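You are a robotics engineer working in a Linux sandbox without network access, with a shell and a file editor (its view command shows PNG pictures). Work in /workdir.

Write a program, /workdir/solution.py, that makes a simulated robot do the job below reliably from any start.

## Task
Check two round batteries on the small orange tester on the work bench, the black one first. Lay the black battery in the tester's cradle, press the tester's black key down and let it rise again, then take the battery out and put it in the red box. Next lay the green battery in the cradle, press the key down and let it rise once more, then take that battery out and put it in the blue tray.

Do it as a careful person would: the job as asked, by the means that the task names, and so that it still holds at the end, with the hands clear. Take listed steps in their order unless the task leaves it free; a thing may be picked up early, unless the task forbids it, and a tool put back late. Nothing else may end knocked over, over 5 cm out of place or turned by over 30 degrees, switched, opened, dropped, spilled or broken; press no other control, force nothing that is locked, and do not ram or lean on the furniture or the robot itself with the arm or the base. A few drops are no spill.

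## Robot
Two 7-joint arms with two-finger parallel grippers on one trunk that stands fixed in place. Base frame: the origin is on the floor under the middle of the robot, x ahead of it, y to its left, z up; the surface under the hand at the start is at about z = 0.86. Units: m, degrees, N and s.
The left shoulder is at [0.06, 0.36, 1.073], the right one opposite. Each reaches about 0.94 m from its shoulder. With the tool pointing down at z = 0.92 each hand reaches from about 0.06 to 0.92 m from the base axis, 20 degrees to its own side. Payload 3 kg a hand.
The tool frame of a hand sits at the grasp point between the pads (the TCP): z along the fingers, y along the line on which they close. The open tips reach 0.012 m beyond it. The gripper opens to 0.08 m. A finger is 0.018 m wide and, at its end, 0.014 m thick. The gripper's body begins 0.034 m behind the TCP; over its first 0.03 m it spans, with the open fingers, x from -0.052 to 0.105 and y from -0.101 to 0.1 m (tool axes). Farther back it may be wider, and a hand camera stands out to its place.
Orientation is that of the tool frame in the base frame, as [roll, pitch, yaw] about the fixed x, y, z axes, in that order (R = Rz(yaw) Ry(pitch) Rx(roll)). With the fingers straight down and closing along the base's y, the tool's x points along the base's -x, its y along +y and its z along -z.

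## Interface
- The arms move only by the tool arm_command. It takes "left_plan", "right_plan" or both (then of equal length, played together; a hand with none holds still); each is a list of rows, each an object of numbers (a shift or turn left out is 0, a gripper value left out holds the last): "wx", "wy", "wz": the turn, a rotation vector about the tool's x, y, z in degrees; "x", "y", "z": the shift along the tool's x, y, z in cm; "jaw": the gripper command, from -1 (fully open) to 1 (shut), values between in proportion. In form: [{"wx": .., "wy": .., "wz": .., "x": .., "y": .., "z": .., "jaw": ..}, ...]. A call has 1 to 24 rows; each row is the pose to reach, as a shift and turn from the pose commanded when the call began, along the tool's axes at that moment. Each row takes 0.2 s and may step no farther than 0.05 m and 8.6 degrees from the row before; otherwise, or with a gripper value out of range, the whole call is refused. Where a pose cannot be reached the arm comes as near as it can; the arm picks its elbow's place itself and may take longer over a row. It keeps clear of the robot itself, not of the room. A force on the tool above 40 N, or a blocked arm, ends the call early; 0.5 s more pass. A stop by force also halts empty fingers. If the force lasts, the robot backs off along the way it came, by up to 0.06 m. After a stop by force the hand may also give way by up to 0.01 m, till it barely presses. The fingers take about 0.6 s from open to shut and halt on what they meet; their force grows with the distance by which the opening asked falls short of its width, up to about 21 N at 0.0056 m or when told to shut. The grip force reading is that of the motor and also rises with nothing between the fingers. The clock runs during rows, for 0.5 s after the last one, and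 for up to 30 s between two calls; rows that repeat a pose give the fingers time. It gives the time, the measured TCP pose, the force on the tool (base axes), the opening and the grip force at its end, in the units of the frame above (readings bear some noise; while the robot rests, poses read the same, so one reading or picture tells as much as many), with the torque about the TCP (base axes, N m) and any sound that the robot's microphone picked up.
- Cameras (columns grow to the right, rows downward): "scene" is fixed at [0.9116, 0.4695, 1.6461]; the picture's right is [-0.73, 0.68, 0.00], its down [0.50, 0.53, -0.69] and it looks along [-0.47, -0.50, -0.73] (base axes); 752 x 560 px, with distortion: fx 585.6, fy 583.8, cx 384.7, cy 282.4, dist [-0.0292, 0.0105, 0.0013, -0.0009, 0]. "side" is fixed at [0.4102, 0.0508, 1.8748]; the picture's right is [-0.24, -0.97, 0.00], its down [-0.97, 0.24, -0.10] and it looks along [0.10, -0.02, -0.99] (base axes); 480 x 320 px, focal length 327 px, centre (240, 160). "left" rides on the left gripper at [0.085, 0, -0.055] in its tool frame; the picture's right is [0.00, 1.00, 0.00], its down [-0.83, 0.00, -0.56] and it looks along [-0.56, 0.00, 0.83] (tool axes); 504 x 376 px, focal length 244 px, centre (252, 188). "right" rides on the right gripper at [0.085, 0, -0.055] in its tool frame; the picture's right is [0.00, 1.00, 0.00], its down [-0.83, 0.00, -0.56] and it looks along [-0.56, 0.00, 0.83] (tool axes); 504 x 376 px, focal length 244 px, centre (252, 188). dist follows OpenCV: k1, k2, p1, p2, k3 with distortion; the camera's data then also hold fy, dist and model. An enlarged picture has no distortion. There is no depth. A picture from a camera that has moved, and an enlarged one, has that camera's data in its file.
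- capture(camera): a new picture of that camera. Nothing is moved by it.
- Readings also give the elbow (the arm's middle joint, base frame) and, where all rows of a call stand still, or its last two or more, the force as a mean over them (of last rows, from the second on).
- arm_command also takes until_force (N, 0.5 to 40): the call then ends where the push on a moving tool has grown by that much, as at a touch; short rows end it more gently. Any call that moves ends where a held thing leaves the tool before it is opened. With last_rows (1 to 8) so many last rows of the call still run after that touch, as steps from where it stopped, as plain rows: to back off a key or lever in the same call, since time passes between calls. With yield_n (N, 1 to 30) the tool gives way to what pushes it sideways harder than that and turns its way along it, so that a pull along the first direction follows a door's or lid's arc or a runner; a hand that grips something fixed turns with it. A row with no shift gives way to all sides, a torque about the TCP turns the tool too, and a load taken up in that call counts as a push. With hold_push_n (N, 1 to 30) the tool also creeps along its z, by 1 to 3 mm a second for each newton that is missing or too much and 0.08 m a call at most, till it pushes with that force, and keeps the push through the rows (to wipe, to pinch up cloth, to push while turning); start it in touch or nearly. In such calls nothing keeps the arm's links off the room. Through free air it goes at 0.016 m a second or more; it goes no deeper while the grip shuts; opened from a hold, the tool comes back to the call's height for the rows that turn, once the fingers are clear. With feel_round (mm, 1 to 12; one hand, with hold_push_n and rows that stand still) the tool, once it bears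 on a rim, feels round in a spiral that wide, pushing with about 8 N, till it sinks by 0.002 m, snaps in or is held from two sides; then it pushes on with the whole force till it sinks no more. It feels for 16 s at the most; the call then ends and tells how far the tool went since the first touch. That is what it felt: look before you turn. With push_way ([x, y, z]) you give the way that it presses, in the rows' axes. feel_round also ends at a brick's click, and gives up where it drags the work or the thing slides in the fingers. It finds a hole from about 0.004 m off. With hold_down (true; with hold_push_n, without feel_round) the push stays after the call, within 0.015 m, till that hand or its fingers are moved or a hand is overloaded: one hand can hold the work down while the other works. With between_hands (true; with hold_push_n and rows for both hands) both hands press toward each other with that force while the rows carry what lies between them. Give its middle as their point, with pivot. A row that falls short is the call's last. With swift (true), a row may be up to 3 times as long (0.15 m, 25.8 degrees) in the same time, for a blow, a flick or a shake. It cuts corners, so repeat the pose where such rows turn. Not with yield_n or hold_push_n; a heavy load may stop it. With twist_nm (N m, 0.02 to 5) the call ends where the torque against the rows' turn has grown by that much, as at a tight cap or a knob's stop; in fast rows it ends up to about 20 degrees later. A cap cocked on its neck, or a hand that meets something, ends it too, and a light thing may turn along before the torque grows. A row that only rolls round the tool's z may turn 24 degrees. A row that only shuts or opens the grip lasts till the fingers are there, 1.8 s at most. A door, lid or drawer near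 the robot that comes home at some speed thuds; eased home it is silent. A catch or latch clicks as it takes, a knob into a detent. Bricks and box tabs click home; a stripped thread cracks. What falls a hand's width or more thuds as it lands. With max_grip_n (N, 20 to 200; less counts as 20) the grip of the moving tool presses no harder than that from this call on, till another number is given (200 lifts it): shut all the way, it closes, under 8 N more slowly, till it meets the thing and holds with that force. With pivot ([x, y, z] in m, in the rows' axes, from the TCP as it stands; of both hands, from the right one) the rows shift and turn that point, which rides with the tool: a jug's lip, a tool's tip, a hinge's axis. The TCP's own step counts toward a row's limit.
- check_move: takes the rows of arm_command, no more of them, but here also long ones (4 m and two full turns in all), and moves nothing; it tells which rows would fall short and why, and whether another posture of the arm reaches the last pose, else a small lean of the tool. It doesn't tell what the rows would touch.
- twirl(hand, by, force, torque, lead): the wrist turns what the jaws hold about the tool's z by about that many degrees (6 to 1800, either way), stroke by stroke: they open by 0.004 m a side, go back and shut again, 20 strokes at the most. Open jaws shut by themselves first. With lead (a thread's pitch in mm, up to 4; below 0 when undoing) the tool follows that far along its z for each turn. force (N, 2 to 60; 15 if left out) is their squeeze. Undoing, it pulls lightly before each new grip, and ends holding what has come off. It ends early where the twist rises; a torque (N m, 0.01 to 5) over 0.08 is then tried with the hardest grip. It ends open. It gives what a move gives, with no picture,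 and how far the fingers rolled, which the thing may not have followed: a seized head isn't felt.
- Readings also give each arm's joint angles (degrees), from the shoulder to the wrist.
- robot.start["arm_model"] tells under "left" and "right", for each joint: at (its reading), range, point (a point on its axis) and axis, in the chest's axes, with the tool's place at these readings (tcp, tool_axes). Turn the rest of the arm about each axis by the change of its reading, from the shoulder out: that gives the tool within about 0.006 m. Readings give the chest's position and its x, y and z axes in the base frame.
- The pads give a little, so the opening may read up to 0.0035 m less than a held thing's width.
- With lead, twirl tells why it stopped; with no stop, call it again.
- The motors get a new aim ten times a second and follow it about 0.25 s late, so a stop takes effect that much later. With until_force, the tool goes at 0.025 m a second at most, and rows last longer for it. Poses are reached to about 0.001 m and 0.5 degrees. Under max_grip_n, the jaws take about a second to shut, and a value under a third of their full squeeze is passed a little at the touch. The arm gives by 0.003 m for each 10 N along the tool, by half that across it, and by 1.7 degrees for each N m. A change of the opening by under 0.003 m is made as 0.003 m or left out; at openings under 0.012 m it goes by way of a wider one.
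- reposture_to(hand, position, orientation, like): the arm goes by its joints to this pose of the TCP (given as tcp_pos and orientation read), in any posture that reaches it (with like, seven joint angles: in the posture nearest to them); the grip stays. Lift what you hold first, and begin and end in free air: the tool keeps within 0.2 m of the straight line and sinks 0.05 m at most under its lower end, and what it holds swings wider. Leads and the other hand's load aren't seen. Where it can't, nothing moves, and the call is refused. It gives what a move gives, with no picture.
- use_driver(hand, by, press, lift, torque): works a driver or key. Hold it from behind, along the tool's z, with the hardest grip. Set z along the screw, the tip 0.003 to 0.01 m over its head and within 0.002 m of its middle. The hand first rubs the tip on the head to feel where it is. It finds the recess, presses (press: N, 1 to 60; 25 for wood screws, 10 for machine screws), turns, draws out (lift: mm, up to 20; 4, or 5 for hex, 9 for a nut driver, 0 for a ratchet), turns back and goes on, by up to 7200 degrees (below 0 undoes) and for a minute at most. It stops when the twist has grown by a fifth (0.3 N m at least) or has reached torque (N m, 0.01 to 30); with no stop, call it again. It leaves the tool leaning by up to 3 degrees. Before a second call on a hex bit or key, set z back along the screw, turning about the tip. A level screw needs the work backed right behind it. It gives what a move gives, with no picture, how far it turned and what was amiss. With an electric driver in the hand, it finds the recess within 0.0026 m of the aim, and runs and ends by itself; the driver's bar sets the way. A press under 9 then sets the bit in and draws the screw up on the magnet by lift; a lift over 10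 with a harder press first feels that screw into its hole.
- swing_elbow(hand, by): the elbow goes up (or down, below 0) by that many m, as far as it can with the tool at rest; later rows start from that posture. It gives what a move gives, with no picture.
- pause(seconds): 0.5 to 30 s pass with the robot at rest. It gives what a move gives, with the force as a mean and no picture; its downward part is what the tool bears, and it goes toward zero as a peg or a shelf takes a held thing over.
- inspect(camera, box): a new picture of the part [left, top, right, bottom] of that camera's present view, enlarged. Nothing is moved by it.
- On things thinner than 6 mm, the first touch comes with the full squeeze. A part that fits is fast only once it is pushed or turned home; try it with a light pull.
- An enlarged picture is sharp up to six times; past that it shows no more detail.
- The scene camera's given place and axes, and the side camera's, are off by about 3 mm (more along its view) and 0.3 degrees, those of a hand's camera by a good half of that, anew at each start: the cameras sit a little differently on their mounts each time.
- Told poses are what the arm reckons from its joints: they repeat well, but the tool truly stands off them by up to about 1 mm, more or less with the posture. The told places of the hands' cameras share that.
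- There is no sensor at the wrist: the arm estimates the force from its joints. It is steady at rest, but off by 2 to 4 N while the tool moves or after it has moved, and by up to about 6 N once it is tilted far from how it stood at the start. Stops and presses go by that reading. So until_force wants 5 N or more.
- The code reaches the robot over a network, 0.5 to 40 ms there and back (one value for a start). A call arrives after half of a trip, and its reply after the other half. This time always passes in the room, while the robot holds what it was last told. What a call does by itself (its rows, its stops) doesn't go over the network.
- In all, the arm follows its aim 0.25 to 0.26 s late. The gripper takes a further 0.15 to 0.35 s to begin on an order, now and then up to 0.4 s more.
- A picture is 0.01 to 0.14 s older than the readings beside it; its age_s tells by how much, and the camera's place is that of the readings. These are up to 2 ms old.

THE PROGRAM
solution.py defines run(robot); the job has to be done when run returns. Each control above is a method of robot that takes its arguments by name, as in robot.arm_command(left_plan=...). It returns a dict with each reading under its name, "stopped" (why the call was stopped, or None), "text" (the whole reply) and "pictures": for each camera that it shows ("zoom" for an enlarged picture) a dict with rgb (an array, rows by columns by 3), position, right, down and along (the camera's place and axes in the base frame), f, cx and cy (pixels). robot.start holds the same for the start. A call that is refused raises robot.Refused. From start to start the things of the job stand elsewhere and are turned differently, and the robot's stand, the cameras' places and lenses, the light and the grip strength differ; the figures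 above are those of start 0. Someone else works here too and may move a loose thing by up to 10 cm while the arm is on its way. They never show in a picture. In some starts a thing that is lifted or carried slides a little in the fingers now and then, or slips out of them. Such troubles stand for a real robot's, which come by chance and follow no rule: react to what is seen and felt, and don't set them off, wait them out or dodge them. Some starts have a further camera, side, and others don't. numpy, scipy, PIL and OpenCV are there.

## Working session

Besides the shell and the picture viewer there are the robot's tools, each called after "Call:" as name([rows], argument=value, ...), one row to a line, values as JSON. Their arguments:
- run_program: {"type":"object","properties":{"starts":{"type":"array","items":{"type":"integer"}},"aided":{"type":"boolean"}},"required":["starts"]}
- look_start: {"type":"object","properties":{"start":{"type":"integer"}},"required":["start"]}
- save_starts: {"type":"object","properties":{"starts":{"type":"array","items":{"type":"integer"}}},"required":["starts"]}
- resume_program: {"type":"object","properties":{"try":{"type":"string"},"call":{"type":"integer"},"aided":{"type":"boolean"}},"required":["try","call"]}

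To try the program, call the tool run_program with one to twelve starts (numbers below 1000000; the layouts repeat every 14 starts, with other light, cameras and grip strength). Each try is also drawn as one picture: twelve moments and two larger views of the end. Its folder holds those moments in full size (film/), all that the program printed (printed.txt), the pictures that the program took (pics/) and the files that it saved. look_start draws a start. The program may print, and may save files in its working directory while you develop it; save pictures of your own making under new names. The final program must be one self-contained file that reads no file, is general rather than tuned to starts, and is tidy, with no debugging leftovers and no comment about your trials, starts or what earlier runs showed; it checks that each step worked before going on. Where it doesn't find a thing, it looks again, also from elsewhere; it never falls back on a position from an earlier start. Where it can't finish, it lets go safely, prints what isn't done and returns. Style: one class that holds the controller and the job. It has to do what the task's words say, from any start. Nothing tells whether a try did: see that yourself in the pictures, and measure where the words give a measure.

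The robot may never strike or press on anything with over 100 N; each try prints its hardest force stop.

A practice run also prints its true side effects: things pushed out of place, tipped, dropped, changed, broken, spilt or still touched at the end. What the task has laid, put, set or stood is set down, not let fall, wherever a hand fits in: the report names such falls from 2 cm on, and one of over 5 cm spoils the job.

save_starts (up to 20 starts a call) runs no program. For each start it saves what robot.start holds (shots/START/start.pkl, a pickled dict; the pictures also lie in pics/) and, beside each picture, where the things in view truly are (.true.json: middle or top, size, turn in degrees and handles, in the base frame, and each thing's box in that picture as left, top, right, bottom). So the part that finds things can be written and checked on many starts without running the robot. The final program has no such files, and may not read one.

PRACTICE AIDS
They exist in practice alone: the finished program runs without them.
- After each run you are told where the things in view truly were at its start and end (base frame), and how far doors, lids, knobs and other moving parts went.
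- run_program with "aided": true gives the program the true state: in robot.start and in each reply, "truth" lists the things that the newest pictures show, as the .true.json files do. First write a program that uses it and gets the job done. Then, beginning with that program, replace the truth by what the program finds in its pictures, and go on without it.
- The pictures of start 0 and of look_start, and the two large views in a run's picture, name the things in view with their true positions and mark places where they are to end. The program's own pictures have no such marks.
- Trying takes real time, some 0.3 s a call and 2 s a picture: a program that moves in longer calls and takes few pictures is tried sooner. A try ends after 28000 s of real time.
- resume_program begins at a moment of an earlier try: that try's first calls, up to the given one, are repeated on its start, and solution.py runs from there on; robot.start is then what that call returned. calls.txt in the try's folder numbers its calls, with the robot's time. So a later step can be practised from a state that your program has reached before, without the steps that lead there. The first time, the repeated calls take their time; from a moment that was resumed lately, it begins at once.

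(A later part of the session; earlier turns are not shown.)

Call:
run_program(starts=[0,1], aided=true)

```text
start 0: the program ran to its end; ended at 254 s after 156 calls; force stops 0; side effects: none; picture: runs/015_start0/film.png
truly, at the start (base frame, m): battery middle [0.586, 0.117, 0.867], turned -86.0 degrees; battery tester cradle top [0.765, 0.058, 0.882], turned -98.0 degrees; battery test button middle [0.765, 0.018, 0.888], slid to -0.0 (shut 0.0, open 0.003); spent battery box middle [0.448, -0.089, 0.882], turned -101.0 degrees; rechargeable battery middle [0.433, 0.259, 0.867], turned 4.0 degrees; battery tray top [0.67, 0.2, 0.863], turned -90.0 degrees; soap scrap middle [0.66, -0.29, 0.868], turned 98.0 degrees; print button middle [0.8, -0.168, 0.919], slid to -0.0 (shut 0.0, open 0.003); soap scrap middle [0.66, -0.34, 0.868], turned 90.0 degrees; label word dial middle [0.808, -0.104, 0.927], turned to -0.0 degrees (shut -60.0, open 60.0); soap scrap dish middle [0.66, -0.34, 0.867], turned -87.0 degrees; toothbrush middle [0.63, 0.402, 0.867], turned 94.0 degrees; rechargeable battery middle [0.67, 0.245, 0.87], turned -174.0 degrees; soap scrap middle [0.66, -0.39, 0.868], turned 82.0 degrees; rechargeable battery middle [0.67, 0.2, 0.87], turned -177.0 degrees; tape cassette middle [0.77, -0.285, 0.87], turned -90.0 degrees
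truly, at the end (base frame, m): battery middle [0.448, -0.09, 0.87], turned -41.0 degrees; battery tester cradle top [0.764, 0.057, 0.882], turned -98.0 degrees; battery test button middle [0.765, 0.016, 0.888], slid to -0.0 (shut 0.0, open 0.003); spent battery box middle [0.448, -0.089, 0.882], turned -101.0 degrees; rechargeable battery middle [0.67, 0.164, 0.87], turned -60.0 degrees; battery tray top [0.67, 0.2, 0.863], turned -90.0 degrees; torch switch middle [0.691, -0.661, 0.904], slid to -0.0 (shut 0.0, open 0.012); torch crank middle [0.69, -0.726, 0.917], turned to 0.0 degrees (shut 0.0, open 360.0); toothbrush middle [0.63, 0.402, 0.867], turned 94.0 degrees
truly, parts that move: battery test button slides from 0 (shut) to 3 (open) mm: -0 at the start, -0 to 3 on the way, -0 at the end; print button slides from 0 (shut) to 3 (open) mm: -0 at the start, -0 to -0 on the way, -0 at the end; label word dial turns from -60 (shut) to 60 (open) degrees: -0 at the start, -0 to -0 on the way, -0 at the end; uv steriliser start button slides from 0 (shut) to 3 (open) mm: -0 at the start, -0 to -0 on the way, -0 at the end; torch switch slides from 0 (shut) to 12 (open) mm: -0 at the start, -0 to -0 on the way, -0 at the end; torch crank turns from 0 (shut) to 360 (open) degrees: 0 at the start, 0 to 0 on the way, 0 at the end; uv steriliser lid turns from 0 (shut) to 105 (open) degrees: -0 at the start, -0 to -0 on the way, -0 at the end; label printer lid turns from 0 (shut) to 105 (open) degrees: -0 at the start, -0 to -0 on the way, -0 at the end
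[ 249.3] Both batteries are checked and put away.

start 1: the program ran to its end; ended at 312 s after 181 calls; force stops 0; side effects: none; picture: runs/015_start1/film.png
truly, at the start (base frame, m): battery middle [0.847, -0.015, 0.867], turned -134.0 degrees; battery tester cradle top [0.765, 0.008, 0.882], turned -98.0 degrees; battery test button middle [0.765, -0.032, 0.888], slid to -0.0 (shut 0.0, open 0.003); spent battery box middle [0.518, -0.227, 0.882], turned 147.0 degrees; rechargeable battery middle [0.456, 0.025, 0.867], turned -162.0 degrees; battery tray top [0.67, 0.15, 0.863], turned -90.0 degrees; soap scrap middle [0.66, -0.34, 0.868], turned 98.0 degrees; print button middle [0.8, -0.218, 0.919], slid to -0.0 (shut 0.0, open 0.003); soap scrap middle [0.66, -0.39, 0.868], turned 90.0 degrees; rechargeable battery middle [0.67, 0.195, 0.87], turned -174.0 degrees; rechargeable battery middle [0.67, 0.15, 0.87], turned -177.0 degrees; soap scrap dish middle [0.66, -0.39, 0.867], turned -87.0 degrees; label word dial middle [0.808, -0.154, 0.927], turned to -0.0 degrees (shut -60.0, open 60.0); battery tray middle [0.67, 0.15, 0.868], turned -90.0 degrees; uv steriliser start button middle [0.797, 0.275, 0.934], slid to -0.0 (shut 0.0, open 0.003); soap scrap middle [0.66, -0.44, 0.868], turned 82.0 degrees
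truly, at the end (base frame, m): battery middle [0.518, -0.227, 0.87], turned 58.0 degrees; battery tester cradle top [0.765, 0.008, 0.882], turned -98.0 degrees; battery test button middle [0.765, -0.032, 0.888], slid to -0.0 (shut 0.0, open 0.003); spent battery box middle [0.518, -0.227, 0.882], turned 147.0 degrees; rechargeable battery middle [0.669, 0.115, 0.87], turned 45.0 degrees; battery tray top [0.67, 0.15, 0.863], turned -90.0 degrees; reading glasses middle [0.65, 0.55, 0.868], turned 98.0 degrees; nine-volt battery middle [0.65, 0.71, 0.868], turned -100.0 degrees; torch switch middle [0.691, -0.711, 0.904], slid to -0.0 (shut 0.0, open 0.012); soap scrap middle [0.66, -0.44, 0.868], turned 82.0 degrees; torch crank middle [0.69, -0.776, 0.917], turned to 0.0 degrees (shut 0.0, open 360.0)
truly, parts that move: battery test button slides from 0 (shut) to 3 (open) mm: -0 at the start, -0 to 3 on the way, -0 at the end; print button slides from 0 (shut) to 3 (open) mm: -0 at the start, -0 to -0 on the way, -0 at the end; label word dial turns from -60 (shut) to 60 (open) degrees: -0 at the start, -0 to -0 on the way, -0 at the end; uv steriliser start button slides from 0 (shut) to 3 (open) mm: -0 at the start, -0 to -0 on the way, -0 at the end; uv steriliser lid turns from 0 (shut) to 105 (open) degrees: -0 at the start, -0 to -0 on the way, -0 at the end; bench inner left top drawer slides from 0 (shut) to 347 (open) mm: 0 at the start, 0 to 0 on the way, 0 at the end; ultrasonic cleaner start button slides from 0 (shut) to 3 (open) mm: -0 at the start, -0 to -0 on the way, -0 at the end; label printer lid turns from 0 (shut) to 105 (open) degrees: -0 at the start, -0 to -0 on the way, -0 at the end
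[ 305.5] Both batteries are checked and put away.
```

```bash
cd /workdir; cat runs/015_start0/dbg.txt; cat runs/015_start1/dbg.txt
```

```text
[   0.0] survey0
[  56.4]       see tester s 0.77 q 1.00 [-0.0, -0.5, 0.6, 0.1, 0.0]
[  56.4]       see box s 0.90 q 0.81 [-0.3, 0.1, -0.2, -0.1, 0.0]
[  56.4]       see tray s 0.86 q 0.95 [0.5, 0.6, -0.1, 0.1, 0.0]
[  56.4]       see black s 0.29 q 0.93 [-0.0, 0.8, 0.2, -0.2, -1.8]
[  56.4]       see green s 0.96 q 0.94 [0.1, 0.3, 0.7, -0.3, -1.5]
[  56.4]    cpu 8.0
[  56.4] plan black tester -> tester left [0.587, 0.117, 0.872, 273.791, 0.0, 0.0] 0.022 1.8 cpu 0.2
[  56.4]    look black left
[  71.2]       see black s 0.47 q 0.92 [0.4, 0.2, -0.2, 0.5, -1.1]
[  71.2]       see black s 0.47 q 0.92 [0.4, 0.2, -0.2, 0.5, -1.1]
[  71.2] plan black tester -> tester left [0.586, 0.117, 0.872, 274.499, 0.0, 0.0] 0.022 0.1 cpu 0.2
[  81.0]    touch 0.2 [-1.2, -1.3, 3.0]
[  84.1]    gap 0.0 0.0125 [-1.2, -2.0, -2.1]
[  86.2]    release tester [0.7649, 0.0576, 0.9, 352.1083, 0.0, 0.0]
[  89.9]       see held s 1.00 q 0.96 [0.6, 0.4, -0.1, 0.2, -0.3]
[  89.9]       in hand [0.0, 0.0, 7.3] -> [0.0, -0.1, 7.7] gap 0.0125
[  89.9]       see tester s 1.00 q 1.00 [-0.2, 0.1, 0.1, 0.1, 0.0]
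[  89.9]    release tester [0.7649, 0.0582, 0.9, 352.0733, 0.0, 0.0]
[  96.9]    gap 0.022 0.0226 [0.2, -0.7, 0.8]
[  99.0]    look black left
[ 101.9]       see black s 0.36 q 0.77 [-1.0, 0.1, 0.7, -1.5, -2.5]
[ 101.9]       see black s 0.36 q 0.79 [0.1, -0.6, -1.0, -0.1, -0.4]
[ 104.4]       see tester s 1.00 q 1.00 [-0.1, -0.1, 0.0, -0.0, 0.0]
[ 108.5]       display [] [-0.5, -1.3, 0.3] [0.7671, 0.0175, 0.9138, -7.7934, 3.8, 0.0998]
[ 111.9]    heard click
[ 111.9]       display [0.814] [-2.6, 1.5, 8.6] [0.7674, 0.0174, 0.9018, -7.8, 3.9, 0.0]
[ 115.2]       display [0.964, 0.847] [0.5, -1.2, -2.6] [0.7669, 0.0175, 0.9131, -7.7934, 3.8, 0.0998]
[ 117.2] plan black box -> box left [0.766, 0.058, 0.9, 351.983, 0.0, 0.0] 0.022 0.2 cpu 1.0
[ 117.2]    look black left
[ 121.5]       see black s 0.41 q 0.81 [-0.3, -0.2, -0.2, -0.5, -0.8]
[ 121.5]       see black s 0.41 q 0.86 [-0.2, -0.5, -0.4, -0.1, -0.7]
[ 121.5] plan black box -> box left [0.766, 0.059, 0.9, 351.983, 0.0, 0.0] 0.022 0.2 cpu 1.0
[ 130.1]    touch 0.4 [-1.9, 0.0, 5.2]
[ 131.9]    gap 0.0 0.0125 [-1.3, 0.1, 5.0]
[ 134.0]    release box [0.4482, -0.0887, 0.881, 318.9398, 0.0, 0.0]
[ 137.5]       see held s 1.00 q 0.87 [0.3, 0.0, -0.4, 0.0, -0.5]
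[ 137.5]       in hand [0.0, 0.0, 11.3] -> [-0.3, 0.0, 11.8] gap 0.0125
[ 137.5]       see box s 1.00 q 0.84 [0.3, 0.4, -0.2, 0.1, 0.0]
[ 137.5]    release box [0.4481, -0.0892, 0.8816, 319.1117, 0.0, 0.0]
[ 146.0]    gap 0.022 0.0222 [0.9, -0.6, 1.1]
[ 148.2]    look black left
[ 151.2]       see black s 0.15 q 0.43 [-1.1, 4.6, 1.1, -12.7, -0.0]
[ 151.2]       see black s 0.15 q 0.86 [0.1, 0.3, -0.4, -0.1, -0.9]
[ 151.2] plan green tester -> tester left [0.433, 0.259, 0.872, 3.689, 0.0, 0.0] 0.022 0.3 cpu 0.3
[ 151.2]    look green left
[ 157.0]       see green s 0.86 q 1.00 [0.3, -0.1, -0.6, -0.2, -0.5]
[ 157.0]       see green s 0.86 q 1.00 [0.3, -0.1, -0.6, -0.2, -0.5]
[ 157.0] plan green tester -> tester left [0.433, 0.259, 0.872, 3.788, 0.0, 0.0] 0.022 0.3 cpu 0.3
[ 167.0]    touch 0.5 [-3.0, -0.2, 5.8]
[ 170.2]    gap 0.0 0.0125 [-1.2, -0.8, -1.7]
[ 172.3]    release tester [0.7649, 0.0579, 0.9, 351.9828, 0.0, 0.0]
[ 175.9]       see held s 1.00 q 0.80 [-1.0, -0.4, 0.4, 0.3, -0.5]
[ 175.9]       in hand [0.0, 0.0, 7.3] -> [0.2, -0.1, 8.4] gap 0.0125
[ 175.9]       see tester s 1.00 q 1.00 [-0.2, -0.2, -0.1, 0.1, 0.0]
[ 175.9]    release tester [0.765, 0.0579, 0.9, 352.1062, 0.0, 0.0]
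[ 186.0]    gap 0.022 0.0226 [-0.6, -1.1, 0.0]
[ 188.1]    look green left
[ 191.0]       see green s 0.66 q 0.99 [0.4, -0.6, -0.5, 0.4, -0.4]
[ 191.0]       see green s 0.66 q 0.99 [0.4, -0.6, -0.5, 0.4, -0.4]
[ 193.0]       see tester s 1.00 q 1.00 [-0.0, -0.3, -0.1, 0.0, 0.0]
[ 198.2]       display [] [-1.5, -1.3, 0.7] [0.767, 0.0171, 0.9134, -7.6932, 3.9, 0.0998]
[ 201.6]    heard click
[ 201.6]       display [0.895] [-3.8, 0.9, 9.4] [0.7674, 0.0173, 0.9016, -7.6932, 3.9, 0.0998]
[ 204.9]       display [0.997, 0.897] [-0.5, 0.3, -1.0] [0.7671, 0.0178, 0.9134, -7.6932, 3.9, 0.0998]
[ 206.9] plan green tray -> tray left [0.765, 0.057, 0.9, 352.036, 0.0, 0.0] 0.022 0.2 cpu 5.2
[ 206.9]    look green left
[ 215.4]       see green s 0.72 q 0.99 [1.0, -0.6, -1.0, 0.4, -0.1]
[ 215.4]       see green s 0.72 q 0.99 [1.0, -0.6, -1.0, 0.4, -0.1]
[ 215.4] plan green tray -> tray left [0.766, 0.057, 0.9, 352.036, 0.0, 0.0] 0.022 0.2 cpu 4.7
[ 226.4]    touch 0.3 [-3.2, -0.7, 6.1]
[ 228.1]    gap 0.0 0.0125 [-2.4, -0.9, 5.9]
[ 230.2]    release tray [0.6707, 0.1645, 0.881, 300.1281, 0.0, 0.0]
[ 233.6]       see held s 1.00 q 0.84 [0.7, -0.1, 0.3, 0.4, 0.4]
[ 233.6]       in hand [0.0, 0.0, 11.3] -> [0.7, -0.0, 13.0] gap 0.0125
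[ 233.6]       see tray s 1.00 q 1.00 [0.7, 0.0, -0.3, -0.0, 0.0]
[ 233.6]    release tray [0.6704, 0.1637, 0.8828, 299.9928, 0.0, 0.0]
[ 244.2]    gap 0.022 0.0222 [-1.9, 1.0, -0.9]
[ 246.4]    look green left
[ 249.3]       see green s 0.85 q 0.99 [-0.5, 0.2, 0.3, 0.1, -0.9]
[ 249.3]       see green s 0.85 q 0.99 [-0.5, 0.2, 0.3, 0.1, -0.9]
[ 249.3] Both batteries are checked and put away.
[   0.0] survey0
[  57.7]       see tester s 0.74 q 1.00 [-0.2, -0.5, 0.5, 0.0, 0.0]
[  57.7]       see box s 0.86 q 0.85 [0.2, 0.7, -1.1, 0.4, 0.0]
[  57.7]       see tray s 0.82 q 0.93 [0.6, 1.2, -0.3, -0.0, 0.0]
[  57.7]       see black s 0.35 q 0.97 [0.7, 0.4, -0.0, -0.2, 0.6]
[  57.7]       see green s 0.82 q 0.99 [-0.9, 0.6, -0.4, -0.5, -1.0]
[  57.7]    cpu 7.7
[  57.7] plan black tester -> bench right [0.847, -0.014, 0.877, 405.78, 24.0, -6.0] 0.022 10.9 cpu 0.1
[  57.7]    look black right
[  72.3]    ELBOW [0.349, -0.2261, 1.1442] battery_black
[  73.8]       see black s 0.32 q 0.90 [1.0, 0.3, -0.5, -0.6, 0.9]
[  73.8]       see black s 0.32 q 0.90 [1.0, 0.3, -0.5, -0.6, 0.9]
[  73.8] plan black tester -> bench right [0.847, -0.014, 0.877, 405.366, 24.0, -6.0] 0.022 10.1 cpu 0.1
[  77.7]    ELBOW [0.3581, -0.25, 1.1489] battery_black
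[  78.8]    ELBOW [0.3581, -0.25, 1.148] battery_black
[  79.9]    ELBOW [0.3579, -0.2489, 1.1481] battery_black
[  82.5]    ELBOW [0.3589, -0.2489, 1.142] battery_black
[  82.5]    touch -0.6 [1.8, 1.0, 3.9]
[  84.2]    ELBOW [0.3589, -0.2489, 1.142] battery_black
[  84.2]    gap 0.0 0.0125 [1.7, 0.1, 4.0]
[  86.3]    release bench [0.5782, -0.0595, 0.8773, 165.0, 24.0, 0.0]
[  91.4]       see held s 1.00 q 0.57 [0.6, -0.1, -0.2, -0.2, 0.4]
[  91.4]       in hand [6.0, -0.0, 8.9] -> [6.1, 0.2, 7.9] gap 0.0125
[  91.4]    release bench [0.5778, -0.0592, 0.8766, 165.0, 24.0, 0.0]
[  99.3]    gap 0.022 0.0224 [-0.3, -1.2, -0.7]
[ 101.4]    look black right
[ 105.0]       see black s 0.46 q 0.91 [-0.7, -0.4, -0.7, -0.4, 0.4]
[ 105.0]       see black s 0.46 q 0.91 [-0.7, -0.4, -0.7, -0.4, 0.4]
[ 105.0] plan black tester -> tester right [0.584, -0.062, 0.873, -15.416, 8.0, 0.0] 0.022 1.2 cpu 0.3
[ 105.0]    look black right
[ 114.1]       see black s 0.47 q 0.97 [-0.8, -0.2, -0.6, 0.2, -1.0]
[ 114.1]       see black s 0.47 q 0.97 [-0.8, -0.2, -0.6, 0.2, -1.0]
[ 114.1] plan black tester -> tester right [0.584, -0.061, 0.873, -14.829, 8.0, 0.0] 0.022 1.2 cpu 0.3
[ 123.9]    touch -0.4 [1.0, -0.9, 3.1]
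[ 127.1]    gap 0.0 0.0125 [0.4, -1.2, -1.6]
[ 129.2]    release tester [0.7698, 0.0069, 0.9011, 352.0369, 8.0, 0.0]
[ 131.7]       see held s 1.00 q 0.82 [-0.2, -0.6, -0.1, -0.5, -0.6]
[ 131.7]       in hand [6.3, 0.0, 7.6] -> [5.9, 0.0, 8.1] gap 0.0123
[ 131.7]       see tester s 1.00 q 1.00 [-0.3, -0.3, -0.4, -0.0, 0.0]
[ 131.7]    release tester [0.7693, 0.0071, 0.9011, 351.9951, 8.0, 0.0]
[ 140.5]    gap 0.022 0.0222 [0.4, -0.6, 1.0]
[ 142.6]    look black right
[ 145.5]       see black s 0.27 q 0.83 [-0.7, -1.1, 0.7, 1.8, -2.8]
[ 145.5]       see black s 0.27 q 0.88 [-0.2, -0.6, -0.1, 0.7, -1.4]
[ 147.6]       see tester s 1.00 q 1.00 [0.0, -0.2, -0.7, -0.2, 0.0]
[ 150.5]       display [] [0.8, 0.0, -0.9] [0.7655, -0.0328, 0.9134, -8.1002, -0.1, 0.1]
[ 153.8]    heard click
[ 153.8]       display [0.811] [-1.7, -1.2, 6.6] [0.7655, -0.0327, 0.9003, -8.1, 0.0, 0.1]
[ 157.1]       display [0.964, 0.849] [1.7, -0.1, -1.6] [0.7659, -0.033, 0.9133, -8.1002, -0.1, 0.1]
[ 159.0] plan black box -> box right [0.768, 0.008, 0.901, 351.85, 8.0, 0.0] 0.022 1.1 cpu 2.4
[ 159.0]    look black right
[ 164.5]       see black s 0.35 q 0.83 [0.8, -0.2, -1.6, 0.1, -0.8]
[ 164.5]       see black s 0.35 q 0.83 [0.7, -0.2, -1.6, 0.1, -0.8]
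[ 164.5] plan black box -> box right [0.769, 0.008, 0.901, 351.85, 8.0, 0.0] 0.022 1.1 cpu 2.2
[ 173.4]    touch -0.4 [2.7, 0.1, 3.7]
[ 175.1]    gap 0.0 0.0122 [2.4, 0.4, 3.2]
[ 177.2]    release box [0.5198, -0.2238, 0.8821, 417.4012, 8.0, 0.0]
[ 180.7]       see held s 1.00 q 0.84 [0.6, 0.1, -1.4, -0.4, 0.1]
[ 180.7]       in hand [6.0, -0.0, 11.7] -> [5.3, 0.0, 12.5] gap 0.0122
[ 180.7]       see box s 1.00 q 1.00 [0.5, -0.9, -1.9, 0.2, 0.0]
[ 180.7]    release box [0.52, -0.223, 0.883, 417.2086, 8.0, 0.0]
[ 192.4]    gap 0.022 0.0221 [1.4, -0.6, 0.4]
[ 194.5]    look black right
[ 197.6]       see black s 0.20 q 0.73 [-1.0, 0.5, -0.4, -1.3, -1.6]
[ 197.6]       see black s 0.20 q 0.73 [-1.0, 0.5, -0.5, -1.3, -1.5]
[ 197.6] plan green tester -> tester right [0.452, 0.023, 0.873, 197.506, 8.0, 0.0] 0.022 1.2 cpu 0.3
[ 197.6]    look green right
[ 205.4]       see green s 0.71 q 1.00 [0.2, 0.3, -0.8, -0.5, -0.3]
[ 205.4]       see green s 0.71 q 1.00 [0.2, 0.3, -0.7, -0.5, -0.3]
[ 205.4] plan green tester -> tester right [0.451, 0.023, 0.873, 197.476, 8.0, 0.0] 0.022 1.2 cpu 0.4
[ 214.2]    touch -0.2 [-0.9, -1.6, 2.3]
[ 217.2]    gap 0.0 0.0123 [0.1, -1.7, -1.8]
[ 219.3]    release tester [0.7701, 0.007, 0.9011, 351.8496, 8.0, 0.0]
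[ 227.5]       see held s 1.00 q 0.65 [0.1, -0.8, -0.7, -0.1, -0.3]
[ 227.5]       in hand [6.3, 0.0, 7.6] -> [6.6, 0.1, 8.5] gap 0.0123
[ 227.5]       see tester s 1.00 q 1.00 [-0.1, -0.5, -0.5, -0.0, 0.0]
[ 227.5]    release tester [0.7701, 0.0068, 0.9011, 351.992, 8.0, 0.0]
[ 234.2]    gap 0.022 0.0222 [2.7, 0.2, -1.3]
[ 236.3]    look green right
[ 239.1]       see green s 0.69 q 0.99 [0.3, -0.7, -0.9, -0.3, -1.0]
[ 239.1]       see green s 0.69 q 0.99 [0.3, -0.7, -0.9, -0.3, -1.0]
[ 240.8]       see tester s 1.00 q 1.00 [-0.2, -0.4, -0.7, -0.2, 0.0]
[ 243.7]       display [] [0.5, -0.5, -0.1] [0.7652, -0.0332, 0.9134, -8.5, 0.0, 0.1]
[ 247.1]    heard click
[ 247.1]       display [0.898] [-1.8, -1.7, 5.5] [0.7659, -0.0331, 0.9002, -8.5, 0.0, 0.1]
[ 250.4]       display [0.997, 0.894] [0.2, 0.0, -0.8] [0.7655, -0.0334, 0.9132, -8.5, 0.0, 0.1]
[ 252.3] plan green tray -> tray right [0.77, 0.007, 0.901, 351.775, 8.0, 0.0] 0.022 1.1 cpu 9.2
[ 252.3]    look green right
[ 264.6]       see green s 0.69 q 0.98 [0.5, -0.8, -1.3, -0.1, -0.5]
[ 264.6]       see green s 0.69 q 0.98 [0.5, -0.8, -1.3, -0.1, -0.5]
[ 264.6] plan green tray -> tray right [0.77, 0.007, 0.901, 351.775, 8.0, 0.0] 0.022 1.1 cpu 9.4
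[ 282.3]    touch -0.8 [-0.2, -0.1, 2.7]
[ 284.0]    gap 0.0 0.0122 [0.9, 0.2, 3.1]
[ 286.1]    release tray [0.6733, 0.1111, 0.8821, 419.9597, 8.0, 0.0]
[ 289.7]       see held s 1.00 q 0.71 [-0.8, -0.4, -0.4, -0.0, -0.2]
[ 289.7]       in hand [6.0, 0.0, 11.7] -> [6.0, 0.0, 12.5] gap 0.0122
[ 289.7]       see tray s 1.00 q 1.00 [-0.1, -0.0, -0.4, -0.2, 0.0]
[ 289.7]    release tray [0.6742, 0.1193, 0.8857, 404.8179, 0.0, 0.0]
[ 300.5]    gap 0.022 0.0221 [1.3, -1.4, -0.8]
[ 302.6]    look green right
[ 305.5]       see green s 0.58 q 0.99 [-0.5, -0.3, -0.6, -0.6, -1.0]
[ 305.5]       see green s 0.58 q 0.99 [-0.5, -0.3, -0.6, -0.6, -1.1]
[ 305.5] Both batteries are checked and put away.
```

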